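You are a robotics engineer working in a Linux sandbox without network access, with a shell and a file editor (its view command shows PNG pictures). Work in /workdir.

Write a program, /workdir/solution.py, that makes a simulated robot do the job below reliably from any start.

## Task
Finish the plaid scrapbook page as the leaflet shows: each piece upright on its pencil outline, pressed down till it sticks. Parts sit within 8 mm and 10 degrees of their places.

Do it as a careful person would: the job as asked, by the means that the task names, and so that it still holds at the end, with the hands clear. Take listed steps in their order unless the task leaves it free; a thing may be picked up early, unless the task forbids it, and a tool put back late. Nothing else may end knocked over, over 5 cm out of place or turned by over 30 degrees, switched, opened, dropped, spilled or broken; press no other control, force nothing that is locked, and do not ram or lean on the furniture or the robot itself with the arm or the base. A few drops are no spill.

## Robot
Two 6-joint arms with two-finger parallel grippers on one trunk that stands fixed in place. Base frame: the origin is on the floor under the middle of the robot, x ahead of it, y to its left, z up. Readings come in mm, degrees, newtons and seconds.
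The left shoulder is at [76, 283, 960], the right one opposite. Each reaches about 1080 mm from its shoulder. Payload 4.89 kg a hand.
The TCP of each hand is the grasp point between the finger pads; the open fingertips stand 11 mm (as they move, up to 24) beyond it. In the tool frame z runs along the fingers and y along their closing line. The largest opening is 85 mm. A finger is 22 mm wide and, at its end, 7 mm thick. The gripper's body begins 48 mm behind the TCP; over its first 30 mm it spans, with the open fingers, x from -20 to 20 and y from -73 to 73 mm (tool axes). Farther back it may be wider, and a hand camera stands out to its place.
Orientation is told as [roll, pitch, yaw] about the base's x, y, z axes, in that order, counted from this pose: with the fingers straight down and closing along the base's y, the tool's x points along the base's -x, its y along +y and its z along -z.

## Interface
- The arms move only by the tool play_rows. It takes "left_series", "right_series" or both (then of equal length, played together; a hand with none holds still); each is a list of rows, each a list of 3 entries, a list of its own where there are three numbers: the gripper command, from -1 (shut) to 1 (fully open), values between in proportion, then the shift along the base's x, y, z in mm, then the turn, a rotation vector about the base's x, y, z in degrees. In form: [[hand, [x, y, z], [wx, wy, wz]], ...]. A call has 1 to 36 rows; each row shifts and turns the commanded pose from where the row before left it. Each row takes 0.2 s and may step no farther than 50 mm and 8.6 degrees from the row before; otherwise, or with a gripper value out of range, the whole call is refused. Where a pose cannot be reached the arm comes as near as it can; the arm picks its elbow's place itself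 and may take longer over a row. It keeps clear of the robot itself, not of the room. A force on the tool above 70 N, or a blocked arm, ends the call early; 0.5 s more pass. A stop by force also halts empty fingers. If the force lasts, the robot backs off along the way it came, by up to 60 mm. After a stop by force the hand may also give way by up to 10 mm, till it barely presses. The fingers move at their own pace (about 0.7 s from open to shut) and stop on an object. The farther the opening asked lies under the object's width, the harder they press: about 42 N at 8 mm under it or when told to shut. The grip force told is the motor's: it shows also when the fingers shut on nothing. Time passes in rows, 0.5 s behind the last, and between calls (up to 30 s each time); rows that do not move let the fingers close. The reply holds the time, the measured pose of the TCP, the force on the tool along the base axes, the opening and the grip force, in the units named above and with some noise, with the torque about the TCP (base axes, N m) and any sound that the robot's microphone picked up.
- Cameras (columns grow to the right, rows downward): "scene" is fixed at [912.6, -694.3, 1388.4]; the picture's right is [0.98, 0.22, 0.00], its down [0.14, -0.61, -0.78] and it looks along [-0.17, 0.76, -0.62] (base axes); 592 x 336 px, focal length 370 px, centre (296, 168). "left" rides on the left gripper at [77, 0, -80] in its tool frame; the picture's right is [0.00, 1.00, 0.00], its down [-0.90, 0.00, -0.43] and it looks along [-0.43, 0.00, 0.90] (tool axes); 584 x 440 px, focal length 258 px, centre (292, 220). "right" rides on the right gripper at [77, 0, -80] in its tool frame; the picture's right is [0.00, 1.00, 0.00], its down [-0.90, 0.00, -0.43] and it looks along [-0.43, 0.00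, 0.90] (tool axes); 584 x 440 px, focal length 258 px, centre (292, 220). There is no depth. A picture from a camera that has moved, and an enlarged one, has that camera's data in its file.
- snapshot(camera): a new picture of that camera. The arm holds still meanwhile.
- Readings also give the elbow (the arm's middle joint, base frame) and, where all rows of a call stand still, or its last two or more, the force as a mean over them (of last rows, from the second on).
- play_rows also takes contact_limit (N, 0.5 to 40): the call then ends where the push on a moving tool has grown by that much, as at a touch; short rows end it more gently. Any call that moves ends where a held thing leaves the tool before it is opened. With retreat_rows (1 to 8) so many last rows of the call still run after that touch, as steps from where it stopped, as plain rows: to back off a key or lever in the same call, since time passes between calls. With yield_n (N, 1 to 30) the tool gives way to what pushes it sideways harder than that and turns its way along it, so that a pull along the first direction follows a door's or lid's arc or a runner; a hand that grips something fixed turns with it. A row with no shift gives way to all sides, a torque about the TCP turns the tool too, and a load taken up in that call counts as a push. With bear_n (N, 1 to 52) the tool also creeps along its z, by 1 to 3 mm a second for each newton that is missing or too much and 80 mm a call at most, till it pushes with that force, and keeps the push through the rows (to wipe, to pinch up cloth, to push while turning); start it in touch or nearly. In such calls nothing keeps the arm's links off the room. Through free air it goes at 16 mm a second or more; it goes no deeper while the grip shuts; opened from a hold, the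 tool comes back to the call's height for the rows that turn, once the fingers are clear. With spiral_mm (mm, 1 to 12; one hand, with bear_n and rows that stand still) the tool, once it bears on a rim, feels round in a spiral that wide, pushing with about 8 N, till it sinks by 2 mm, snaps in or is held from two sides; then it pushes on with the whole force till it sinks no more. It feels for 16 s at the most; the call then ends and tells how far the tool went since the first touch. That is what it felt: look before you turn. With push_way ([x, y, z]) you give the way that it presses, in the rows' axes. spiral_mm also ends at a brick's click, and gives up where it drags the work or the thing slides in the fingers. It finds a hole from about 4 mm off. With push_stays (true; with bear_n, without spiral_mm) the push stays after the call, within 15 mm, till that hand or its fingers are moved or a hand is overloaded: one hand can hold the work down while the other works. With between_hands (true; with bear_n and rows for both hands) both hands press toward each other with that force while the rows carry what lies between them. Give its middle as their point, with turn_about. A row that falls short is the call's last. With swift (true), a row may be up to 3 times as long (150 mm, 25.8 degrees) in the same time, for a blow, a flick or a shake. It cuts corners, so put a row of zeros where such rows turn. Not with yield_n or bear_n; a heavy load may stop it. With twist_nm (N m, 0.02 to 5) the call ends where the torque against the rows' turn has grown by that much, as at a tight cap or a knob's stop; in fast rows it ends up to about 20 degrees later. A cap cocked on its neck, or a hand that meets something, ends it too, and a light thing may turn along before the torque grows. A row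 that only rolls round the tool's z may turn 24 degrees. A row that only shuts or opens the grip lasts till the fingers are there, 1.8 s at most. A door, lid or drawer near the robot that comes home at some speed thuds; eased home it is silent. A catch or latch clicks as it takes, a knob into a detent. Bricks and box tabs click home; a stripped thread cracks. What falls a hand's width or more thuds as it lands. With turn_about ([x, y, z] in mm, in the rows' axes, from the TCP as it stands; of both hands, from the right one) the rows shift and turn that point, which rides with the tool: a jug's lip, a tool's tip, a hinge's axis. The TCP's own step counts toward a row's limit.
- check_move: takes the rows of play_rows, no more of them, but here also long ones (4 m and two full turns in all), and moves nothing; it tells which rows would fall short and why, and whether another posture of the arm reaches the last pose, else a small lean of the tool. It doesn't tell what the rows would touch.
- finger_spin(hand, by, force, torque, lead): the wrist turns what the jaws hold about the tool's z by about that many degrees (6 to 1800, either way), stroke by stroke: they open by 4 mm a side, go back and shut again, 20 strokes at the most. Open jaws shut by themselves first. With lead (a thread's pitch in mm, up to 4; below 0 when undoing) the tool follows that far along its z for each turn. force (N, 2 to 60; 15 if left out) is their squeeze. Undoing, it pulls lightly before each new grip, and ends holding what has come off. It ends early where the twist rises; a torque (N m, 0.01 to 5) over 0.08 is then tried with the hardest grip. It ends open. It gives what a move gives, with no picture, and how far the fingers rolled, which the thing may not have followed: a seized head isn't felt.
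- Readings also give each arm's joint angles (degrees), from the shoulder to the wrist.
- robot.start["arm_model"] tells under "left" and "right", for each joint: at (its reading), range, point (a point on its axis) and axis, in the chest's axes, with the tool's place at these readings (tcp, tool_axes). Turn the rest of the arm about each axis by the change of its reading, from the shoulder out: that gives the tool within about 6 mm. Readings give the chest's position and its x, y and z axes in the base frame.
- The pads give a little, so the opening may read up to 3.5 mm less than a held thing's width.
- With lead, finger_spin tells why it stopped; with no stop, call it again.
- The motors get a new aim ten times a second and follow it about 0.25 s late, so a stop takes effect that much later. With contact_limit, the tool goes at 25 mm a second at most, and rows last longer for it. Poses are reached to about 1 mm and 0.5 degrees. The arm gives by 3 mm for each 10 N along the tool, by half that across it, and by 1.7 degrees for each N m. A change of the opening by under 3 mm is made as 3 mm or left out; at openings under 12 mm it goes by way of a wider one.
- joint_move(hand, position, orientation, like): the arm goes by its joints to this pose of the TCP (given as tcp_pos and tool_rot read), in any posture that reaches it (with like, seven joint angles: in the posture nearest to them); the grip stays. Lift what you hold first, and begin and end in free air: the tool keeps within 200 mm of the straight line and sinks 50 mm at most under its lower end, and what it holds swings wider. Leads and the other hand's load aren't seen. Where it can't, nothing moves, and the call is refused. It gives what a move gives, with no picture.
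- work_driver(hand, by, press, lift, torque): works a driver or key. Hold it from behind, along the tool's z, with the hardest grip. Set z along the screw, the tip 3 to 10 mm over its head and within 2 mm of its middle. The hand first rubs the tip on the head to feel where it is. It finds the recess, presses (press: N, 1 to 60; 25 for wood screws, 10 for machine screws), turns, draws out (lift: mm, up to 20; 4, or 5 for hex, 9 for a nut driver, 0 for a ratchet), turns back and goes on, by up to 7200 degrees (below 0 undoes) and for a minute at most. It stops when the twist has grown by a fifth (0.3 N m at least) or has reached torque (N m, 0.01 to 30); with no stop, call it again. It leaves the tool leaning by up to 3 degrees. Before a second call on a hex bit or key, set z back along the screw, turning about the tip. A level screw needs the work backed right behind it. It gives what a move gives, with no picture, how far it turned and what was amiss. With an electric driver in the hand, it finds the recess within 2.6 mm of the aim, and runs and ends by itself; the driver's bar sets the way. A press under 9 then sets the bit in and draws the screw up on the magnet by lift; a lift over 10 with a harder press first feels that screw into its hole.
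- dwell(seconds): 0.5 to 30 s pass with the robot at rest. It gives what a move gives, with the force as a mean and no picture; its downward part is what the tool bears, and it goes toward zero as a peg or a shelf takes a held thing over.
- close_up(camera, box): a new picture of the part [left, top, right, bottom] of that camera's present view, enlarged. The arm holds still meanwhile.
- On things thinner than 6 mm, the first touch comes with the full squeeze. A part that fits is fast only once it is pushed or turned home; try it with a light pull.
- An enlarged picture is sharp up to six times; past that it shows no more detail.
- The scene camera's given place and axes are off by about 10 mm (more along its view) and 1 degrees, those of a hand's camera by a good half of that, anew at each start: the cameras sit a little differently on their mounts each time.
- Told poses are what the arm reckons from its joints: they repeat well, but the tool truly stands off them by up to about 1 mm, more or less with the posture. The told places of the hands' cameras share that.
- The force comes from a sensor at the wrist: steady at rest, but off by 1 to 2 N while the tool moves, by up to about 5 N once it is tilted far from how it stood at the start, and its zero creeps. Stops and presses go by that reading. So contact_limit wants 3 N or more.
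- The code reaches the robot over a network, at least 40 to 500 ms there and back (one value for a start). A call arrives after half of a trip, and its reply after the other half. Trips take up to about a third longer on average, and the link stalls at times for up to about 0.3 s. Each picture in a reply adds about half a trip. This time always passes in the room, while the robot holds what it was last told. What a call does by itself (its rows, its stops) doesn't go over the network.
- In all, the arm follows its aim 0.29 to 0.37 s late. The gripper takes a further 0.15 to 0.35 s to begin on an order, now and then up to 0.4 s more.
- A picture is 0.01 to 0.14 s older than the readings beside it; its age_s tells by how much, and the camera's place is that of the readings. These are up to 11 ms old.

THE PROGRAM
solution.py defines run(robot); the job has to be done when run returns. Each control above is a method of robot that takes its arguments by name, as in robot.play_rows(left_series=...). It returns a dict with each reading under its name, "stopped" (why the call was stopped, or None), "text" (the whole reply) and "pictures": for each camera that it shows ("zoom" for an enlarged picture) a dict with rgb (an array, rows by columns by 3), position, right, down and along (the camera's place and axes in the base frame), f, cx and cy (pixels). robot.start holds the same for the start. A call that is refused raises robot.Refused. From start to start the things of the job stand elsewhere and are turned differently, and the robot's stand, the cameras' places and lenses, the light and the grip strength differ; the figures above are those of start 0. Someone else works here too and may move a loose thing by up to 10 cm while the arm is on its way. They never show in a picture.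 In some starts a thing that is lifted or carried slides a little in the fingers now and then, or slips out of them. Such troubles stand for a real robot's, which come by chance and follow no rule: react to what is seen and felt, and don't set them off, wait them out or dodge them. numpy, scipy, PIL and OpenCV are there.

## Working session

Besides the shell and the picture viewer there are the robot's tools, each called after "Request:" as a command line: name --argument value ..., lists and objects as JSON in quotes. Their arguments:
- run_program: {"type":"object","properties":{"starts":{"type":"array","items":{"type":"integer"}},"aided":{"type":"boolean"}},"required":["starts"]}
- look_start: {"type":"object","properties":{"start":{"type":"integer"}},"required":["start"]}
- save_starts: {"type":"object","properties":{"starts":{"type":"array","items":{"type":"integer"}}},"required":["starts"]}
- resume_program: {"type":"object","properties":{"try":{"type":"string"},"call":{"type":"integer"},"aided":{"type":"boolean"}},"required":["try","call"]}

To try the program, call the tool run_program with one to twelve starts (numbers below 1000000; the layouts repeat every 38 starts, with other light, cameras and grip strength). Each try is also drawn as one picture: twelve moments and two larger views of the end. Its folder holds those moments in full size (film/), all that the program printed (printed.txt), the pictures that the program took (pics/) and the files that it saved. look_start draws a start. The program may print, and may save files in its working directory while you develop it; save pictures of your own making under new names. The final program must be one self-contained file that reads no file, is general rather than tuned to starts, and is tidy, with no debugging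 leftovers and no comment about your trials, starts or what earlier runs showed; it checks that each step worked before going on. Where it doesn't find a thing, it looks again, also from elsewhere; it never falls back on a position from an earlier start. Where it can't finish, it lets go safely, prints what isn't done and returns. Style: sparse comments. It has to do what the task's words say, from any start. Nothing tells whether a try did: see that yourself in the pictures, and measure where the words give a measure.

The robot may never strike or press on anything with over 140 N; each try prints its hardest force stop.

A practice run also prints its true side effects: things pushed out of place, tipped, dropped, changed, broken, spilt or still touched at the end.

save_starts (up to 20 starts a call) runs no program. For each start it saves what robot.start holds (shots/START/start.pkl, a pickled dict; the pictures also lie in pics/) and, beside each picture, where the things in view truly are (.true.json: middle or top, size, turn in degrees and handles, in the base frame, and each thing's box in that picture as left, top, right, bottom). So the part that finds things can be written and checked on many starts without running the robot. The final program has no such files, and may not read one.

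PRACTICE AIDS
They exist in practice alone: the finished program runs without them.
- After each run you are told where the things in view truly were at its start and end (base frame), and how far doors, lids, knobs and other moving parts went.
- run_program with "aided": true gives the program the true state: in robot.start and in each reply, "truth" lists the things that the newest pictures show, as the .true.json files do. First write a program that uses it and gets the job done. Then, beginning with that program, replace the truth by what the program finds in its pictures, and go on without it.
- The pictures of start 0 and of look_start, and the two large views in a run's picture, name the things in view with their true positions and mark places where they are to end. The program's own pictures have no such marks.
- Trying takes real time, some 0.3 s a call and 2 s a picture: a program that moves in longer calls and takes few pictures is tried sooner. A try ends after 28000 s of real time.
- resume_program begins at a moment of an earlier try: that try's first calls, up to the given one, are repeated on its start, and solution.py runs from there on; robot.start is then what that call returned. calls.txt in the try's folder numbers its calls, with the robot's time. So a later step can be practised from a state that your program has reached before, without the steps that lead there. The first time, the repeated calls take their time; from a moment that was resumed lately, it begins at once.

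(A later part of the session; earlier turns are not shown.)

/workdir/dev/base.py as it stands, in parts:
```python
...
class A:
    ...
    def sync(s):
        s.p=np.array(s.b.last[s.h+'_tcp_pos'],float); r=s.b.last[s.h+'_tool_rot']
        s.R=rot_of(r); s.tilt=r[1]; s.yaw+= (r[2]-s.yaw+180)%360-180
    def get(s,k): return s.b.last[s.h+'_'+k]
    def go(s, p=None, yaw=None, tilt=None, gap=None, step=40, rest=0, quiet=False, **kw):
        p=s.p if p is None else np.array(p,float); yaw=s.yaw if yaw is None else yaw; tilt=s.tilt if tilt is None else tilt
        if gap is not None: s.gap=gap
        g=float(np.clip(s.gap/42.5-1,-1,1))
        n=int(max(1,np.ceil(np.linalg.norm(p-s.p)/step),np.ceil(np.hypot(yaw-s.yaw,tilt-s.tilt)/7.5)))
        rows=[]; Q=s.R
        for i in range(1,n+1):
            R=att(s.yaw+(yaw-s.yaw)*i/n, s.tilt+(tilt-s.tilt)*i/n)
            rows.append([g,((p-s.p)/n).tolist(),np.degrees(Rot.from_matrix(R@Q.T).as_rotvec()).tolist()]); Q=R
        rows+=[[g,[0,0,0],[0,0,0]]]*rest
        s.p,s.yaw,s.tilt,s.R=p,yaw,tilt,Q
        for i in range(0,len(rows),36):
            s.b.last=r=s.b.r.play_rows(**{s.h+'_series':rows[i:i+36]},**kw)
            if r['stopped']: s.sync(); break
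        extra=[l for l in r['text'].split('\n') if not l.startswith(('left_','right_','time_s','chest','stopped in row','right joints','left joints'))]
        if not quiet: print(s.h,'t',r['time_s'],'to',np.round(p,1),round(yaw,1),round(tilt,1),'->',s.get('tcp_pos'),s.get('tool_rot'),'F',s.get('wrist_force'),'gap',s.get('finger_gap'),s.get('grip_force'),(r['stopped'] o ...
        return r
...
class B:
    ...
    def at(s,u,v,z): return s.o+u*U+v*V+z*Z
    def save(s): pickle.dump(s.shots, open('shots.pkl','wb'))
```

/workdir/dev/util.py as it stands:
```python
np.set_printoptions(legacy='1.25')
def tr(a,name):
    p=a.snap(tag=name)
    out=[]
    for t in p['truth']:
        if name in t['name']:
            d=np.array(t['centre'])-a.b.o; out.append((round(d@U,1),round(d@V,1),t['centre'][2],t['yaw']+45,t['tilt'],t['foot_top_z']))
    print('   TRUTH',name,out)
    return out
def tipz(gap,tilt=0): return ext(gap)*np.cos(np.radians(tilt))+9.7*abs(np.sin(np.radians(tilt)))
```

```bash
cd /workdir; cat runs/009_start0/printed.txt | cut -c1-230 | sed 's/stopped in row/STOP/; s/(left hand): the force.*//'
```

```text
   TRUTH snapshot [(-370.3, 74.6, 755.0, 0.0, 0, [753.0, 758.0]), (-369.6, -70.3, 755.0, 0.0, 0, [753.0, 758.0])]
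left t 7.8 to [509.5 375.  773.7] 45 0 -> [509.1, 375.6, 773.9] [0.0, 0.1, 45.2] F [-0.1, 0.1, 0.1] gap 56.6 20.2  []
   TRUTH snapshot [(-112.9, 87.4, 784.0, 5.0, 0, [781.0, 787.0]), (-369.6, -70.3, 755.0, 0.0, 0, [753.0, 758.0])]
left t 16.0 to [700.4 202.5 764.2] 50 0 -> [700.4, 202.6, 768.8] [-0.1, -0.1, 49.8] F [-0.8, 0.4, 0.8] gap 56.6 20.2 STOP 7 
   TRUTH snapshot [(-112.9, 87.4, 751.0, 5.0, 0, [748.0, 753.0]), (-369.6, -70.3, 755.0, 0.0, 0, [753.0, 758.0])]
PRESS 5
left t 23.9 to [700.1 202.  778.2] 49.8 -0.1 -> [700.4, 201.5, 776.0] [0.0, 0.1, 49.8] F [-1.3, 0.6, 5.3] gap 0.0 31.6  []
left t 30.0 to [700.4 202.5 768.7] 49.8 0.0 -> [701.2, 203.0, 768.7] [0.0, 0.0, 49.8] F [0.0, 0.3, 0.3] gap 56.6 20.1  []
left t 32.3 to [700.4 202.5 773.7] 49.8 0.0 -> [701.0, 203.1, 773.7] [0.0, 0.0, 49.8] F [-0.4, 0.5, -0.9] gap 56.6 20.1  []
   TRUTH snapshot [(-112.9, 87.4, 755.0, 5.0, 0, [753.0, 758.0]), (-369.6, -70.3, 755.0, 0.0, 0, [753.0, 758.0])]
PRESS 8
left t 42.1 to [700.1 202.  778.2] 49.8 0.1 -> [700.3, 201.6, 776.1] [0.0, 0.1, 49.8] F [-2.7, 0.9, 9.2] gap 0.0 31.7  []
left t 48.0 to [700.4 202.5 768.7] 49.8 0.1 -> [700.9, 202.5, 768.7] [0.1, 0.1, 49.8] F [0.6, 0.2, 0.1] gap 56.6 19.9  []
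left t 50.4 to [700.4 202.5 773.7] 49.8 0.1 -> [700.9, 202.4, 774.0] [0.1, 0.1, 49.8] F [-0.3, 0.2, -0.6] gap 56.6 19.6  []
   TRUTH snapshot [(-112.9, 87.4, 756.0, 5.0, 0, [753.0, 758.0]), (-369.6, -70.3, 755.0, 0.0, 0, [753.0, 758.0])]
PRESS 12
left t 60.9 to [700.1 202.  778.2] 49.8 0.1 -> [700.9, 202.3, 776.2] [0.0, 0.1, 49.8] F [-3.2, 1.0, 11.5] gap 0.0 32.2  []
left t 67.0 to [700.4 202.5 768.7] 49.8 0.1 -> [700.9, 202.1, 769.2] [0.1, 0.1, 49.8] F [0.4, -0.7, 2.4] gap 56.6 19.8  []
left t 69.4 to [700.4 202.5 773.7] 49.8 0.1 -> [700.9, 202.2, 773.5] [0.1, 0.1, 49.8] F [-0.1, 0.5, -0.2] gap 56.6 20.1  []
   TRUTH snapshot [(-112.2, 88.1, 755.0, 5.0, 0, [752.0, 757.0]), (-369.6, -70.3, 755.0, 0.0, 0, [753.0, 758.0])]
PRESS 16
left t 79.3 to [700.1 202.  778.2] 49.8 0.1 -> [700.3, 201.9, 775.9] [-0.1, -0.1, 49.8] F [-4.0, 1.4, 15.8] gap 0.0 31.7  []
left t 85.2 to [700.4 202.5 768.7] 49.8 -0.1 -> [700.3, 202.6, 768.7] [0.0, -0.1, 49.8] F [0.2, 0.5, 0.0] gap 57.4 20.3  []
left t 87.5 to [700.4 202.5 773.7] 49.8 -0.1 -> [700.3, 202.6, 773.3] [0.0, -0.1, 49.8] F [0.3, -0.1, -0.7] gap 57.4 20.0  []
   TRUTH snapshot [(-112.9, 87.4, 755.0, 5.0, 0, [753.0, 758.0]), (-369.6, -70.3, 755.0, 0.0, 0, [753.0, 758.0])]
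PRESS 20
left t 97.5 to [700.1 202.  778.2] 49.8 -0.1 -> [700.3, 202.4, 776.1] [-0.1, -0.1, 49.7] F [-5.0, 1.3, 19.8] gap 0.0 32.1  []
left t 103.1 to [700.4 202.5 768.7] 49.8 -0.1 -> [700.3, 202.6, 768.9] [0.0, -0.1, 49.8] F [-0.2, 0.2, 0.8] gap 57.4 20.4  []
left t 105.5 to [700.4 202.5 773.7] 49.8 -0.1 -> [700.3, 202.6, 773.7] [0.0, -0.1, 49.8] F [0.1, 0.2, -0.4] gap 57.4 20.2  []
   TRUTH snapshot [(-112.9, 87.4, 755.0, 5.0, 0, [753.0, 758.0]), (-369.6, -70.3, 755.0, 0.0, 0, [753.0, 758.0])]
PRESS 30
left t 115.9 to [700.1 202.  778.2] 49.8 -0.1 -> [700.3, 202.3, 776.0] [-0.1, -0.1, 49.7] F [-7.9, 2.3, 30.8] gap 0.0 31.6  []
left t 121.8 to [700.4 202.5 768.7] 49.8 -0.1 -> [700.8, 202.6, 769.8] [0.0, -0.1, 49.8] F [-1.0, 0.5, 3.3] gap 57.4 18.8  []
left t 122.8 to [700.4 202.5 773.7] 49.8 -0.1 -> [700.8, 202.6, 769.8] [0.0, -0.1, 49.8] F [0.5, 0.5, 0.5] gap 56.6 18.7 STOP 2 
   TRUTH snapshot [(-112.2, 88.1, 750.0, 5.0, 0, [748.0, 753.0]), (-369.6, -70.3, 755.0, 0.0, 0, [753.0, 758.0])]
left t 126.2 to [700.8 202.6 781.8] 49.8 -0.1 -> [700.8, 202.4, 781.3] [0.0, -0.1, 49.8] F [0.1, 0.5, -0.3] gap 56.6 18.1  []
   TRUTH snapshot [(-112.2, 88.1, 762.0, 5.0, 0, [759.0, 765.0]), (-369.6, -70.3, 755.0, 0.0, 0, [753.0, 758.0])]
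left t 129.9 to [700.4 202.5 764.2] 49.8 -0.1 -> [701.0, 202.5, 770.0] [0.0, 0.0, 49.8] F [-0.1, 0.5, 1.1] gap 56.6 18.4 STOP 14 
left t 131.3 to [701.  202.5 770. ] 49.8 0.0 -> [701.0, 202.5, 770.0] [0.0, 0.0, 49.8] F [0.1, 0.2, 0.4] gap 61.6 0.1  []
   TRUTH snapshot [(-112.2, 88.1, 750.0, 5.0, 0, [748.0, 753.0]), (-369.6, -70.3, 755.0, 0.0, 0, [753.0, 758.0])]
   TRUTH bell [(-269.9, -105.0, 755.0, 0.0, 0, [753.0, 758.0])]
left t 138.4 to [438.8 162.9 776.4] 45 0 -> [438.9, 162.1, 776.7] [0.1, 0.3, 45.2] F [-0.1, -0.2, 0.1] gap 42.2 20.5  []
   TRUTH bell [(121.1, 4.6, 781.0, 1.0, 0, [779.0, 784.0])]
left t 148.0 to [791.6 -35.8 766.9] 45 0 -> [792.5, -36.5, 771.5] [0.1, 0.3, 45.2] F [0.1, 0.1, 1.2] gap 42.2 20.3 STOP 8 
   TRUTH bell [(121.1, 4.6, 750.0, 1.0, 0, [748.0, 753.0])]
PRESS 5
left t 156.5 to [807.  -22.  778.2] 45.2 0.3 -> [806.6, -22.1, 776.1] [0.1, 0.2, 45.2] F [-0.8, 0.8, 4.3] gap 0.0 32.1  []
left t 162.8 to [791.6 -35.8 771.4] 45.3 -0.1 -> [792.4, -35.3, 771.2] [-0.2, -0.1, 45.3] F [0.0, 0.4, 0.7] gap 42.2 20.1  []
left t 165.2 to [791.6 -35.8 776.4] 45.3 -0.1 -> [792.1, -35.6, 775.8] [-0.2, -0.1, 45.3] F [0.3, 0.6, -0.5] gap 42.2 20.8  []
   TRUTH bell [(120.4, 3.9, 755.0, 1.0, 0, [753.0, 758.0])]
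PRESS 8
left t 174.7 to [807.  -22.  778.2] 45.3 0.0 -> [806.9, -22.0, 775.8] [0.4, 0.0, 45.3] F [-2.2, 1.8, 7.5] gap 0.0 31.7  []
left t 180.4 to [791.6 -35.8 771.4] 45.2 0.1 -> [791.8, -36.5, 772.0] [0.4, -0.1, 45.2] F [0.2, 1.0, 2.4] gap 42.2 19.7  []
left t 182.0 to [791.6 -35.8 776.4] 45.2 0.1 -> [791.8, -36.6, 774.9] [0.2, -0.1, 45.2] F [0.2, 0.5, 3.1] gap 36.1 0.7 STOP 5 
   TRUTH bell [(117.6, 5.3, 750.0, 0.0, 0, [748.0, 753.0])]
left t 185.4 to [791.8 -36.6 786.9] 45.2 -0.1 -> [791.4, -36.4, 785.0] [-0.2, 0.2, 45.2] F [-0.2, 0.6, -0.3] gap 38.8 0.0  []
   TRUTH bell [(118.3, 4.6, 751.0, 0.0, 0, [748.0, 753.0])]
left t 188.9 to [791.6 -35.8 766.9] 45.2 -0.1 -> [791.8, -36.4, 774.6] [-0.1, 0.2, 45.2] F [-0.3, -0.1, 0.5] gap 38.8 0.0 STOP 13 
left t 190.7 to [791.8 -36.4 774.6] 45.2 0.2 -> [791.8, -36.4, 774.7] [-0.1, 0.2, 45.2] F [0.1, 0.4, 0.0] gap 46.7 0.1  []
   TRUTH bell [(118.3, 4.6, 751.0, 0.0, 0, [748.0, 753.0])]
   TRUTH bow [(-199.9, 99.4, 755.0, 0.0, 0, [753.0, 758.0]), (-199.9, -1.0, 755.0, 0.0, 0, [753.0, 758.0]), (-199.9, -100.0, 755.0, 0.0, 0, [753.0, 758.0])]
left t 198.6 to [650.2 275.3 776.9] 45 0 -> [649.8, 275.4, 776.8] [0.0, -0.1, 45.1] F [-0.1, 0.2, 0.6] gap 37.6 19.8  []
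   TRUTH bow [(22.1, 58.4, 781.0, 0.0, 1, [778.0, 784.0]), (-199.9, -1.0, 755.0, 0.0, 0, [753.0, 758.0]), (-199.9, -100.0, 755.0, 0.0, 0, [753.0, 758.0])]
left t 206.8 to [778.2  89.3 767.4] 45 0 -> [778.0, 89.3, 771.6] [0.0, -0.1, 45.1] F [0.3, 0.2, 0.8] gap 37.6 19.7 STOP 8 
   TRUTH bow [(22.1, 58.4, 751.0, 0.0, 1, [748.0, 753.0]), (-199.9, -1.0, 755.0, 0.0, 0, [753.0, 758.0]), (-199.9, -100.0, 755.0, 0.0, 0, [753.0, 758.0])]
PRESS 5
left t 214.9 to [775.   86.  778.2] 45.1 -0.1 -> [775.3, 86.6, 776.1] [0.0, 0.0, 45.1] F [-1.2, 0.9, 4.4] gap 0.0 31.8  []
left t 221.0 to [778.2  89.3 771.9] 45.1 0.0 -> [778.2, 88.8, 772.0] [0.1, 0.0, 45.1] F [0.0, 0.3, 0.1] gap 37.6 19.4  []
left t 223.4 to [778.2  89.3 776.9] 45.1 0.0 -> [778.3, 88.9, 776.5] [0.1, 0.0, 45.1] F [0.0, 0.6, 0.2] gap 37.6 19.8  []
   TRUTH bow [(22.1, 58.4, 755.0, 0.0, 0, [753.0, 758.0]), (-199.9, -1.0, 755.0, 0.0, 0, [753.0, 758.0]), (-199.9, -100.0, 755.0, 0.0, 0, [753.0, 758.0])]
PRESS 8
left t 233.4 to [775.   86.  778.2] 45.1 -0.1 -> [775.5, 85.6, 776.0] [0.0, -0.1, 45.1] F [-2.2, 1.6, 8.2] gap 0.0 31.7  []
left t 239.1 to [778.2  89.3 771.9] 45.2 -0.2 -> [778.9, 89.2, 772.1] [-0.2, -0.2, 45.2] F [0.0, 0.5, 0.2] gap 37.6 19.3  []
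left t 241.5 to [778.2  89.3 776.9] 45.2 -0.2 -> [778.7, 89.2, 776.8] [-0.2, -0.2, 45.1] F [-0.6, 0.0, -0.3] gap 37.6 20.1  []
   TRUTH bow [(22.1, 58.4, 755.0, 0.0, 0, [753.0, 758.0]), (-199.9, -1.0, 755.0, 0.0, 0, [753.0, 758.0]), (-199.9, -100.0, 755.0, 0.0, 0, [753.0, 758.0])]
PRESS 12
left t 252.1 to [775.   86.  778.2] 45.2 -0.2 -> [775.4, 86.3, 775.7] [0.2, -0.4, 45.1] F [-3.1, 1.5, 12.6] gap 0.0 31.5  []
left t 258.0 to [778.2  89.3 771.9] 45.1 -0.1 -> [778.6, 89.4, 772.0] [0.2, -0.4, 45.1] F [-0.2, 0.2, 0.3] gap 37.6 20.4  []
left t 260.4 to [778.2  89.3 776.9] 45.1 -0.1 -> [778.6, 89.2, 776.1] [0.2, -0.4, 45.1] F [-0.1, 0.0, -0.3] gap 37.6 20.5  []
   TRUTH bow [(22.1, 58.4, 755.0, 0.0, 0, [752.0, 758.0]), (-199.9, -1.0, 755.0, 0.0, 0, [753.0, 758.0]), (-199.9, -100.0, 755.0, 0.0, 0, [753.0, 758.0])]
PRESS 16
left t 270.9 to [775.   86.  778.2] 45.1 -0.4 -> [775.0, 86.3, 775.7] [-0.3, -0.1, 45.1] F [-3.8, 2.3, 15.8] gap 0.0 32.5  []
left t 276.9 to [778.2  89.3 771.9] 45.1 -0.4 -> [777.4, 88.9, 772.2] [0.2, -0.4, 45.1] F [-0.1, 0.5, 0.9] gap 37.6 19.6  []
left t 279.3 to [778.2  89.3 776.9] 45.1 -0.4 -> [777.5, 88.9, 776.5] [0.2, -0.4, 45.1] F [0.2, 0.4, 0.2] gap 37.6 20.5  []
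   TRUTH bow [(22.1, 58.4, 755.0, 0.0, 0, [753.0, 758.0]), (-199.9, -1.0, 755.0, 0.0, 0, [753.0, 758.0]), (-199.9, -100.0, 755.0, 0.0, 0, [753.0, 758.0])]
PRESS 20
left t 289.8 to [775.   86.  778.2] 45.1 -0.4 -> [775.4, 86.2, 775.3] [-0.5, -0.1, 45.1] F [-4.4, 0.7, 19.8] gap 0.0 32.1  []
left t 295.5 to [778.2  89.3 771.9] 45.1 -0.3 -> [778.1, 88.7, 771.8] [-0.1, -0.1, 45.1] F [0.0, 0.1, 0.5] gap 37.6 19.7  []
left t 297.9 to [778.2  89.3 776.9] 45.1 -0.3 -> [778.4, 88.7, 777.0] [-0.1, -0.1, 45.1] F [0.3, 0.4, -0.1] gap 37.6 19.9  []
   TRUTH bow [(22.1, 58.4, 756.0, 0.0, 0, [753.0, 758.0]), (-199.9, -1.0, 755.0, 0.0, 0, [753.0, 758.0]), (-199.9, -100.0, 755.0, 0.0, 0, [753.0, 758.0])]
PRESS 30
left t 307.9 to [775.   86.  778.2] 45.1 -0.1 -> [775.8, 85.8, 775.3] [-0.1, -0.4, 45.1] F [-4.5, 1.7, 29.1] gap 0.0 32.0  []
left t 313.3 to [778.2  89.3 771.9] 45.1 -0.3 -> [778.5, 89.7, 771.9] [-0.2, -0.1, 45.1] F [-0.1, 0.7, 0.4] gap 37.6 20.1  []
left t 315.7 to [778.2  89.3 776.9] 45.1 -0.3 -> [778.4, 89.5, 776.8] [-0.2, -0.1, 45.1] F [-0.4, 0.1, 0.0] gap 37.6 19.4  []
   TRUTH bow [(22.1, 58.4, 755.0, 0.0, 0, [753.0, 758.0]), (-199.9, -1.0, 755.0, 0.0, 0, [753.0, 758.0]), (-199.9, -100.0, 755.0, 0.0, 0, [753.0, 758.0])]
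PRESS 40
left t 326.2 to [775.   86.  778.2] 45.1 -0.1 -> [775.2, 85.4, 775.6] [-0.1, -0.3, 45.1] F [-9.8, 2.9, 38.6] gap 0.0 31.8  []
left t 331.6 to [778.2  89.3 771.9] 45.1 -0.2 -> [778.5, 90.0, 772.5] [0.0, -0.2, 45.1] F [-0.2, 1.0, 0.6] gap 37.6 19.2  []
left t 333.9 to [778.2  89.3 776.9] 45.1 -0.2 -> [778.6, 89.7, 776.7] [0.0, -0.2, 45.1] F [-0.3, 0.7, -0.4] gap 37.6 19.9  []
   TRUTH bow [(22.1, 58.4, 755.0, 0.0, 0, [752.0, 757.0]), (-199.9, -1.0, 755.0, 0.0, 0, [753.0, 758.0]), (-199.9, -100.0, 755.0, 0.0, 0, [753.0, 758.0])]
left t 338.0 to [778.5  89.6 772.4] 45.1 -0.2 -> [778.5, 89.6, 772.4] [0.0, -0.2, 45.1] F [-0.3, 0.5, 0.4] gap 43.7 0.1  []
   TRUTH bow [(22.1, 58.4, 750.0, 0.0, 0, [748.0, 753.0]), (-199.9, -1.0, 755.0, 0.0, 0, [753.0, 758.0]), (-199.9, -100.0, 755.0, 0.0, 0, [753.0, 758.0])]
right t 351.4 to [998.2 -71.4 822.6] 165 36 -> [998.0, -72.0, 822.4] [0.1, 36.1, 165.1] F [1.5, 0.8, 0.1] gap 60.4 0.1  []
   TRUTH banner [(300.0, 110.0, 755.0, 0.0, 0, [753.0, 758.0])]
right t 353.6 to [998.2 -71.4 778.6] 165 36 -> [998.1, -71.7, 778.6] [0.1, 36.2, 165.0] F [1.5, 0.8, 0.6] gap 60.4 0.0  []
   TRUTH banner [(300.0, 110.0, 755.0, 0.0, 0, [753.0, 758.0])]
right t 355.8 to [998.2 -71.4 778.6] 165 36 -> [997.7, -71.9, 780.7] [0.2, 36.2, 165.0] F [0.7, 0.5, 3.7] gap 22.4 0.4  []
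   TRUTH banner [(305.0, 105.1, 756.0, 12.0, 20, [746.0, 767.0])]
right t 358.1 to [998.2 -71.4 778.6] 165 36 -> [997.8, -72.1, 780.6] [0.2, 36.2, 165.0] F [0.8, 0.1, 3.6] gap 22.4 0.8  []
   TRUTH banner [(305.0, 105.1, 756.0, 11.0, 21, [746.0, 766.0])]
right t 360.4 to [998.2 -71.4 778.6] 165 36 -> [997.7, -72.6, 786.0] [0.3, 36.4, 164.9] F [-1.8, -1.7, 12.3] gap 9.5 39.1  []
   TRUTH banner [(307.8, 100.8, 756.0, 10.0, 41, [745.0, 767.0])]
right t 362.1 to [998.2 -71.4 802.6] 165 36 -> [998.2, -71.8, 802.4] [0.0, 35.9, 164.9] F [1.5, 1.2, -0.2] gap 5.7 28.5  []
   TRUTH banner [(306.4, 109.3, 767.0, 24.0, 77, [752.0, 782.0])]
right t 366.6 to [662.1 127.7 802.6] 135 36 -> [662.3, 127.3, 802.5] [0.2, 35.9, 135.0] F [1.3, 0.7, -0.2] gap 5.7 28.2  []
   TRUTH banner [(-71.2, 4.6, 767.0, -5.0, 79, [753.0, 781.0])]
right t 368.4 to [662.1 127.7 778.6] 135 36 -> [664.5, 129.3, 795.1] [-0.8, 36.6, 134.4] F [4.3, 0.8, 30.9] gap 6.1 27.9  []
right t 369.8 to [662.1 127.7 769.6] 135 36 -> [664.4, 129.7, 795.7] [-1.0, 36.8, 134.3] F [1.3, 0.8, 2.2] gap 5.7 28.6 STOP 4 (right hand): the force on the tool changed by as muc []
   TRUTH banner [(-71.2, 8.9, 761.0, -4.0, 80, [748.0, 774.0])]
right t 371.3 to [664.4 129.7 795.7] 134.3 36.8 -> [664.7, 129.1, 794.6] [-0.1, 36.5, 134.1] F [1.2, 1.4, 0.1] gap 33.8 0.0  []
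right t 372.5 to [664.4 129.7 845.7] 134.3 36.8 -> [665.3, 129.8, 844.6] [-0.2, 36.4, 134.1] F [1.3, 1.3, -0.6] gap 33.8 0.0  []
   TRUTH banner [(-69.8, 25.9, 811.0, -1.0, 89, [798.0, 824.0])]
```

```bash
cd /workdir; cat > dev/e6.py <<'E'
def run(robot):
    b=B(robot); L,R=b.L,b.Rt
    R.go([400,-330,1100],0,0,quiet=True)
    a=L
    def carry(name,src,dst,ang,W):
        a.go(b.at(*src,80),45,0,gap=W+12,quiet=True); a.sync()
        a.go(b.at(*src,10.5-4.5+tipz(W)),step=15,rest=1,quiet=True)
        a.go(gap=W-4,rest=1)
        a.go(b.at(*src,55),step=10,quiet=True)
        a.go(b.at(*dst,55),45+ang,step=25,rest=1,quiet=True)
        a.go(b.at(*dst,tipz(W)+6),step=10,quiet=True)
        a.go(b.at(*dst,tipz(W)-3),step=1,contact_limit=3); tr(a,name)
        a.go(gap=W+5,rest=1,quiet=True)
        a.go(b.at(*dst,50),quiet=True)
    def press(at,F,rows=5):
        a.go(b.at(*at,45),gap=0,quiet=True); a.go(rest=2,quiet=True); a.sync()
        a.go(b.at(*at,5+24.2+1.5),step=8,quiet=True)
        print('PRESS',F,rows)
        a.go(rest=rows,bear_n=F); a.sync()
        a.go(b.at(*at,60),quiet=True); a.sync()
    def nudge(name,start,d,n=6):
        a.go(b.at(*start,50),gap=0,quiet=True); a.go(rest=2,quiet=True); a.sync()
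        a.go(b.at(*start,24.2+1.8),step=8,quiet=True); tr(a,name)
        out=[]
        for i in range(n):
            r=a.go(a.p+d[0]*U+d[1]*V,rest=3,quiet=True)
            F=np.array(r['left_mean force']); q=np.array(a.get('tcp_pos'))-b.o
            out.append((round(q@U,1),round(q@V,1),round(F@U,2),round(F@V,2),F[2]))
            if np.hypot(F[0],F[1])>12: break
        print('NUDGE',out); tr(a,name)
        a.go(b.at(*start,24.2+1.8),quiet=True)
        a.go(b.at(*start,50),quiet=True)
    carry('snapshot',(-370,75),(-113,88),5,57)
    press((-113,88),45,25)
    nudge('snapshot',(-113+28.6+7+2,88+3),(-1,0))
    carry('snapshot',(-370,-70),(-43,80),-4,57)
    for p in ((-43,80),(-43,105),(-43,55),(-58,80),(-28,80)): press(p,25,5)
    nudge('snapshot',(-43+28.6+7+2,80-2.5),(-1,0))
    carry('bauble',(-270,108),(22,10.5),0,42)
    press((22,10),10,5)
    nudge('bauble',(22+21+7+2,10.5),(-1,0))
    a.go(b.at(0,0,100),gap=85)
    b.save()
E
cat dev/base.py dev/util.py dev/e6.py > solution.py; grep -o '"name": "leaflet[^}]*}' -rh shots/*/pics/*.true.json | head -3; grep -o '"name": "[^"]*"' -rh shots/*/pics/*.true.json | sort | uniq -c; python -c "
import pickle,glob
for f in glob.glob('runs/*/shots.pkl'):
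    for s in pickle.load(open(f,'rb')):
        for t in s.get('truth') or []:
            if not any(k in t['name'] for k in('chipboard','letter','snap','disc','tag','banner','striped')): print(f,t)
" | sort | uniq | head
```

```text
"name": "leaflet", "centre": [912.0, 165.0, 873.0], "size": [420.0, 193.0, 265.0], "yaw": -57.0, "tilt": 0, "foot_top_z": [740.0, 1005.0], "box": [164, 215, 492, 440]}
"name": "leaflet", "centre": [912.0, 165.0, 873.0], "size": [420.0, 193.0, 265.0], "yaw": -57.0, "tilt": 0, "foot_top_z": [740.0, 1005.0], "box": [449, 274, 584, 440]}
"name": "leaflet", "centre": [912.0, 165.0, 873.0], "size": [420.0, 193.0, 265.0], "yaw": -57.0, "tilt": 0, "foot_top_z": [740.0, 1005.0], "box": [234, 0, 381, 149]}
    114 "name": "chipboard bauble"
    114 "name": "chipboard bell"
    342 "name": "chipboard bow"
    114 "name": "date tag"
      3 "name": "leaflet"
    114 "name": "letter j tile"
    114 "name": "letter l tile"
    114 "name": "letter u tile"
    114 "name": "letter y tile"
    225 "name": "matted snapshot"
    228 "name": "snowflake disc"
    114 "name": "striped ornament"
    114 "name": "title banner"
```

Request:
run_program --starts '[0]' --aided true

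```text
start 0: the program ran to its end; ended at 155 s after 106 calls; force stops 0; side effects: none; picture: runs/010_start0/film.png
truly, at the start (base frame, mm): chipboard bauble middle [601.0, 325.0, 755.0], turned -45.0 degrees; striped ornament middle [527.0, 251.0, 755.0], turned -45.0 degrees; chipboard bell middle [453.0, 177.0, 755.0], turned -45.0 degrees; chipboard bow middle [647.0, 272.0, 755.0], turned -45.0 degrees; chipboard bow middle [576.0, 201.0, 755.0], turned -45.0 degrees; chipboard bow middle [505.0, 131.0, 755.0], turned -45.0 degrees; matted snapshot middle [509.0, 375.0, 755.0], turned -45.0 degrees; matted snapshot middle [407.0, 272.0, 755.0], turned -45.0 degrees; title banner middle [1008.0, -74.0, 755.0], turned -45.0 degrees; letter j tile middle [969.0, -163.0, 755.0], turned -45.0 degrees; letter u tile middle [877.0, -71.0, 755.0], turned -45.0 degrees; letter l tile middle [1015.0, -209.0, 755.0], turned -45.0 degrees; letter y tile middle [923.0, -117.0, 755.0], turned -45.0 degrees; date tag middle [824.0, -166.0, 755.0], turned -45.0 degrees; snowflake disc middle [891.0, -233.0, 755.0], turned -45.0 degrees; snowflake disc middle [939.0, -281.0, 755.0], turned -45.0 degrees
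truly, at the end (base frame, mm): chipboard bauble middle [737.0, 51.0, 750.0], turned -45.0 degrees; striped ornament middle [527.0, 251.0, 755.0], turned -45.0 degrees; chipboard bell middle [453.0, 177.0, 755.0], turned -45.0 degrees; chipboard bow middle [647.0, 272.0, 755.0], turned -45.0 degrees; chipboard bow middle [576.0, 201.0, 755.0], turned -45.0 degrees; chipboard bow middle [506.0, 131.0, 755.0], turned -45.0 degrees; matted snapshot middle [696.0, 206.0, 750.0], turned -39.0 degrees; matted snapshot middle [741.0, 152.0, 750.0], turned -49.0 degrees; title banner middle [1008.0, -74.0, 755.0], turned -45.0 degrees; letter j tile middle [969.0, -163.0, 755.0], turned -45.0 degrees; letter u tile middle [877.0, -71.0, 755.0], turned -45.0 degrees; letter l tile middle [1015.0, -209.0, 755.0], turned -45.0 degrees; letter y tile middle [923.0, -117.0, 755.0], turned -45.0 degrees; date tag middle [824.0, -166.0, 755.0], turned -45.0 degrees; snowflake disc middle [891.0, -233.0, 755.0], turned -45.0 degrees; snowflake disc middle [939.0, -281.0, 755.0], turned -45.0 degrees
, 758.0])]
left t 51.9 to [407.  272.5 773.2] 45.3 -0.2 -> [407.2, 272.3, 773.3] [0.2, 0.0, 45.3] F [-0.3, 0.9, 0.6] gap 57.4 19.5  []
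left t 60.8 to [744.2 147.3 764.2] 41 -0.2 -> [744.8, 147.6, 768.2] [0.2, -0.2, 41.0] F [0.4, 0.6, -0.2] gap 57.4 20.1 stopped in row 8 (left hand): the force on the tool changed by as much []
   TRUTH snapshot [(-113.7, 88.1, 750.0, 5.0, 0, [748.0, 753.0]), (-43.7, 80.3, 751.0, -4.0, 0, [748.0, 753.0])]
PRESS 25 5
left t 70.0 to [744.2 147.3 778.2] 41.0 -0.1 -> [744.9, 147.2, 775.9] [-0.3, 0.0, 41.0] F [-6.7, 2.7, 25.0] gap 0.0 32.4  []
PRESS 25 5
left t 76.6 to [761.9 165.  778.2] 41.0 -0.1 -> [762.5, 164.9, 775.8] [0.0, -0.2, 40.9] F [-6.4, 2.9, 24.7] gap 0.0 31.8  []
PRESS 25 5
left t 83.2 to [726.6 129.6 778.2] 40.9 0.0 -> [727.4, 129.9, 775.8] [0.0, -0.2, 41.0] F [-6.0, 2.6, 24.2] gap 0.0 32.2  []
PRESS 25 5
left t 89.7 to [733.6 157.9 778.2] 40.9 -0.3 -> [734.0, 157.7, 776.0] [0.0, -0.2, 40.9] F [-6.5, 2.8, 25.0] gap 0.0 31.8  []
PRESS 25 5
left t 96.2 to [754.9 136.7 778.2] 40.9 -0.2 -> [755.3, 136.9, 775.9] [-0.1, -0.2, 40.9] F [-6.7, 3.0, 25.5] gap 0.0 32.1  []
   TRUTH snapshot [(-111.5, 88.8, 750.0, 5.0, 0, [748.0, 753.0]), (-41.5, 81.0, 750.0, -4.0, 0, [748.0, 753.0])]
NUDGE [(-6.6, 78.3, -0.04, 0.18, 0.42), (-7.9, 77.9, 0.68, 0.28, 0.36), (-8.6, 78.5, 0.81, -0.02, 0.27), (-9.9, 78.1, 0.76, 0.04, 0.45), (-9.9, 78.1, 0.57, 0.16, 0.41), (-11.3, 77.6, 0.37, 0.33, 0.9)]
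   TRUTH snapshot [(-115.8, 87.4, 750.0, 6.0, 0, [748.0, 753.0]), (-45.8, 81.0, 750.0, -4.0, 0, [748.0, 753.0])]
left t 118.6 to [603.5 327.6 775.9] 44.8 -0.1 -> [604.2, 327.3, 775.7] [0.1, 0.0, 44.8] F [0.4, 0.3, 0.4] gap 41.4 20.4  []
left t 127.2 to [741.1  52.2 766.9] 45 -0.1 -> [741.9, 51.5, 770.6] [0.2, 0.0, 45.3] F [0.4, 0.1, 0.7] gap 41.4 20.3 stopped in row 7 (left hand): the force on the tool changed by as much []
   TRUTH bauble [(22.8, 6.8, 751.0, 1.0, 0, [748.0, 753.0])]
PRESS 10 5
left t 136.6 to [740.7  51.9 778.2] 45.3 0.0 -> [740.6, 51.5, 776.1] [-0.2, 0.2, 45.3] F [-2.5, 1.5, 8.9] gap 0.0 31.5  []
   TRUTH bauble [(22.8, 6.8, 750.0, 1.0, 0, [748.0, 753.0])]
NUDGE [(52.2, 11.1, -0.05, 0.37, 0.2), (50.8, 10.7, 0.18, 0.25, 0.18), (49.9, 11.4, 0.51, 0.04, 0.27), (48.8, 10.8, 0.81, 0.22, 0.3), (48.1, 11.1, 1.03, -0.12, 0.37), (46.9, 10.9, 0.62, 0.3, 0.39)]
   TRUTH bauble [(20.0, 6.8, 750.0, 0.0, 0, [748.0, 753.0])]
left t 154.7 to [718.1  60.4 847.5] 45.3 0.0 -> [718.2, 60.0, 847.6] [0.0, 0.0, 45.3] F [0.8, 0.3, -0.4] gap 82.8 0.0  []
```

```bash
cd /workdir; cat runs/010_start0/printed.txt | cut -c1-330 | sed 's/stopped in row/STOP/; s/(left hand): the force.*//'
```

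```text
left t 7.4 to [509.5 375.  773.2] 45.0 0.2 -> [509.8, 375.4, 772.6] [0.0, 0.2, 44.9] F [0.3, 0.4, 0.3] gap 57.4 19.6  []
left t 15.4 to [700.4 202.5 764.2] 50 0.2 -> [701.7, 202.1, 767.8] [-0.2, -0.1, 49.9] F [-0.2, 0.7, 0.2] gap 57.4 20.2 STOP 7 
   TRUTH snapshot [(-111.5, 87.4, 751.0, 5.0, 0, [748.0, 753.0]), (-369.6, -70.3, 755.0, 0.0, 0, [753.0, 758.0])]
PRESS 45 25
left t 28.6 to [700.4 202.5 778.2] 49.9 0.2 -> [702.6, 202.1, 775.6] [-0.5, -0.1, 49.9] F [-6.7, 1.6, 44.4] gap 0.0 32.0  []
   TRUTH snapshot [(-110.1, 88.8, 750.0, 5.0, 0, [748.0, 753.0]), (-369.6, -70.3, 755.0, 0.0, 0, [753.0, 758.0])]
NUDGE [(-75.3, 90.8, 0.04, 0.15, 0.22), (-76.5, 90.9, 0.92, 0.79, 1.75), (-77.2, 90.3, 2.22, 0.91, 4.0), (-78.4, 90.6, 2.74, -0.22, 5.34), (-78.6, 90.6, 2.89, -0.46, 5.4), (-80.1, 90.5, 3.47, 0.22, 5.65)]
   TRUTH snapshot [(-112.9, 88.8, 750.0, 5.0, 0, [748.0, 753.0]), (-369.6, -70.3, 755.0, 0.0, 0, [753.0, 758.0])]
left t 51.9 to [407.  272.5 773.2] 45.3 -0.2 -> [407.2, 272.3, 773.3] [0.2, 0.0, 45.3] F [-0.3, 0.9, 0.6] gap 57.4 19.5  []
left t 60.8 to [744.2 147.3 764.2] 41 -0.2 -> [744.8, 147.6, 768.2] [0.2, -0.2, 41.0] F [0.4, 0.6, -0.2] gap 57.4 20.1 STOP 8 
   TRUTH snapshot [(-113.7, 88.1, 750.0, 5.0, 0, [748.0, 753.0]), (-43.7, 80.3, 751.0, -4.0, 0, [748.0, 753.0])]
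PRESS 25 5
left t 70.0 to [744.2 147.3 778.2] 41.0 -0.1 -> [744.9, 147.2, 775.9] [-0.3, 0.0, 41.0] F [-6.7, 2.7, 25.0] gap 0.0 32.4  []
PRESS 25 5
left t 76.6 to [761.9 165.  778.2] 41.0 -0.1 -> [762.5, 164.9, 775.8] [0.0, -0.2, 40.9] F [-6.4, 2.9, 24.7] gap 0.0 31.8  []
PRESS 25 5
left t 83.2 to [726.6 129.6 778.2] 40.9 0.0 -> [727.4, 129.9, 775.8] [0.0, -0.2, 41.0] F [-6.0, 2.6, 24.2] gap 0.0 32.2  []
PRESS 25 5
left t 89.7 to [733.6 157.9 778.2] 40.9 -0.3 -> [734.0, 157.7, 776.0] [0.0, -0.2, 40.9] F [-6.5, 2.8, 25.0] gap 0.0 31.8  []
PRESS 25 5
left t 96.2 to [754.9 136.7 778.2] 40.9 -0.2 -> [755.3, 136.9, 775.9] [-0.1, -0.2, 40.9] F [-6.7, 3.0, 25.5] gap 0.0 32.1  []
   TRUTH snapshot [(-111.5, 88.8, 750.0, 5.0, 0, [748.0, 753.0]), (-41.5, 81.0, 750.0, -4.0, 0, [748.0, 753.0])]
NUDGE [(-6.6, 78.3, -0.04, 0.18, 0.42), (-7.9, 77.9, 0.68, 0.28, 0.36), (-8.6, 78.5, 0.81, -0.02, 0.27), (-9.9, 78.1, 0.76, 0.04, 0.45), (-9.9, 78.1, 0.57, 0.16, 0.41), (-11.3, 77.6, 0.37, 0.33, 0.9)]
   TRUTH snapshot [(-115.8, 87.4, 750.0, 6.0, 0, [748.0, 753.0]), (-45.8, 81.0, 750.0, -4.0, 0, [748.0, 753.0])]
left t 118.6 to [603.5 327.6 775.9] 44.8 -0.1 -> [604.2, 327.3, 775.7] [0.1, 0.0, 44.8] F [0.4, 0.3, 0.4] gap 41.4 20.4  []
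left t 127.2 to [741.1  52.2 766.9] 45 -0.1 -> [741.9, 51.5, 770.6] [0.2, 0.0, 45.3] F [0.4, 0.1, 0.7] gap 41.4 20.3 STOP 7 
   TRUTH bauble [(22.8, 6.8, 751.0, 1.0, 0, [748.0, 753.0])]
PRESS 10 5
left t 136.6 to [740.7  51.9 778.2] 45.3 0.0 -> [740.6, 51.5, 776.1] [-0.2, 0.2, 45.3] F [-2.5, 1.5, 8.9] gap 0.0 31.5  []
   TRUTH bauble [(22.8, 6.8, 750.0, 1.0, 0, [748.0, 753.0])]
NUDGE [(52.2, 11.1, -0.05, 0.37, 0.2), (50.8, 10.7, 0.18, 0.25, 0.18), (49.9, 11.4, 0.51, 0.04, 0.27), (48.8, 10.8, 0.81, 0.22, 0.3), (48.1, 11.1, 1.03, -0.12, 0.37), (46.9, 10.9, 0.62, 0.3, 0.39)]
   TRUTH bauble [(20.0, 6.8, 750.0, 0.0, 0, [748.0, 753.0])]
left t 154.7 to [718.1  60.4 847.5] 45.3 0.0 -> [718.2, 60.0, 847.6] [0.0, 0.0, 45.3] F [0.8, 0.3, -0.4] gap 82.8 0.0  []
```

```bash
cd /workdir; ls; ls dev runs; cat dev/base.py; cat dev/util.py
```

```text
dev
pics
runs
shots
solution.py
start0
dev:
art.py
at1.py
at2.py
base.py
cal1.py
e1.py
e2.py
e3.py
e4.py
e5.py
e6.py
util.py
viz.py
x7.pkl

runs:
002_start1
004_start0
005_start1
006_start1
007_start4
008_start0
009_start0
010_start0
import numpy as np, cv2, pickle
from scipy.spatial.transform import Rotation as Rot
R0 = np.diag([-1., 1., -1.])
U = np.array([.70711,-.70711,0]); V = np.array([.70711,.70711,0]); Z=np.array([0,0,1.])
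def rot_of(rpy): return Rot.from_euler('xyz', rpy, degrees=True).as_matrix() @ R0
def att(yaw, tilt=0): return rot_of([0, tilt, yaw])
def ext(gap): return np.sqrt(57.5**2-(gap/2-5.5)**2)-33
class A:
    def __init__(s, b, side):
        s.b=b; s.h=side; s.gap=85; s.yaw=0; s.sync()
    def sync(s):
        s.p=np.array(s.b.last[s.h+'_tcp_pos'],float); r=s.b.last[s.h+'_tool_rot']
        s.R=rot_of(r); s.tilt=r[1]; s.yaw+= (r[2]-s.yaw+180)%360-180
    def get(s,k): return s.b.last[s.h+'_'+k]
    def go(s, p=None, yaw=None, tilt=None, gap=None, step=40, rest=0, quiet=False, **kw):
        p=s.p if p is None else np.array(p,float); yaw=s.yaw if yaw is None else yaw; tilt=s.tilt if tilt is None else tilt
        if gap is not None: s.gap=gap
        g=float(np.clip(s.gap/42.5-1,-1,1))
        n=int(max(1,np.ceil(np.linalg.norm(p-s.p)/step),np.ceil(np.hypot(yaw-s.yaw,tilt-s.tilt)/7.5)))
        rows=[]; Q=s.R
        for i in range(1,n+1):
            R=att(s.yaw+(yaw-s.yaw)*i/n, s.tilt+(tilt-s.tilt)*i/n)
            rows.append([g,((p-s.p)/n).tolist(),np.degrees(Rot.from_matrix(R@Q.T).as_rotvec()).tolist()]); Q=R
        rows+=[[g,[0,0,0],[0,0,0]]]*rest
        s.p,s.yaw,s.tilt,s.R=p,yaw,tilt,Q
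        for i in range(0,len(rows),36):
            s.b.last=r=s.b.r.play_rows(**{s.h+'_series':rows[i:i+36]},**kw)
            if r['stopped']: s.sync(); break
        extra=[l for l in r['text'].split('\n') if not l.startswith(('left_','right_','time_s','chest','stopped in row','right joints','left joints'))]
        if not quiet: print(s.h,'t',r['time_s'],'to',np.round(p,1),round(yaw,1),round(tilt,1),'->',s.get('tcp_pos'),s.get('tool_rot'),'F',s.get('wrist_force'),'gap',s.get('finger_gap'),s.get('grip_force'),(r['stopped'] or '')[:70],extra)
        return r
    def view(s, cam, yaw, tilt, **kw):
        return s.go(np.array(cam)-att(yaw,tilt)@[77,0,-80.], yaw, tilt, **kw)
    def snap(s, box=None, tag=''):
        if box is None: r=s.b.r.snapshot(camera=s.h); p=r['pictures'][s.h]
        else: r=s.b.r.close_up(camera=s.h, box=box); p=r['pictures']['zoom']
        p=dict(p); p['tag']=tag; p['cam']=s.h; p['box']=box; p['pose']=(np.array(s.get('tcp_pos')),s.get('tool_rot')); p['gap']=s.get('finger_gap'); p['truth']=r.get('truth'); p['keys']=list(r)
        s.b.shots.append(p); return p
    def zoom(s,P,half,tag=''):
        R=s.R; d=R.T@(P-s.p)-[77,0,-80]
        z=d@[-.43,0,.903]; x=292+257.8*d[1]/z; y=220+257.8*(d@[-.903,0,-.43])/z; r=half*257.8/z
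        return s.snap([int(max(0,x-r*1.33)),int(max(0,y-r)),int(min(584,x+r*1.33)),int(min(440,y+r))],tag)
class B:
    def __init__(s, robot):
        s.r=robot; s.last=robot.start; s.shots=[]; s.L=A(s,'left'); s.Rt=A(s,'right')
        s.T=robot.start['truth']
        ban=[t for t in s.T if t['name']=='title banner'][0]
        s.o=np.array(ban['centre'])-300*U-110*V; s.o[2]=747.5
    def at(s,u,v,z): return s.o+u*U+v*V+z*Z
    def save(s): pickle.dump(s.shots, open('shots.pkl','wb'))
np.set_printoptions(legacy='1.25')
def tr(a,name):
    p=a.snap(tag=name)
    out=[]
    for t in p['truth']:
        if name in t['name']:
            d=np.array(t['centre'])-a.b.o; out.append((round(d@U,1),round(d@V,1),t['centre'][2],t['yaw']+45,t['tilt'],t['foot_top_z']))
    print('   TRUTH',name,out)
    return out
def tipz(gap,tilt=0): return ext(gap)*np.cos(np.radians(tilt))+9.7*abs(np.sin(np.radians(tilt)))
```

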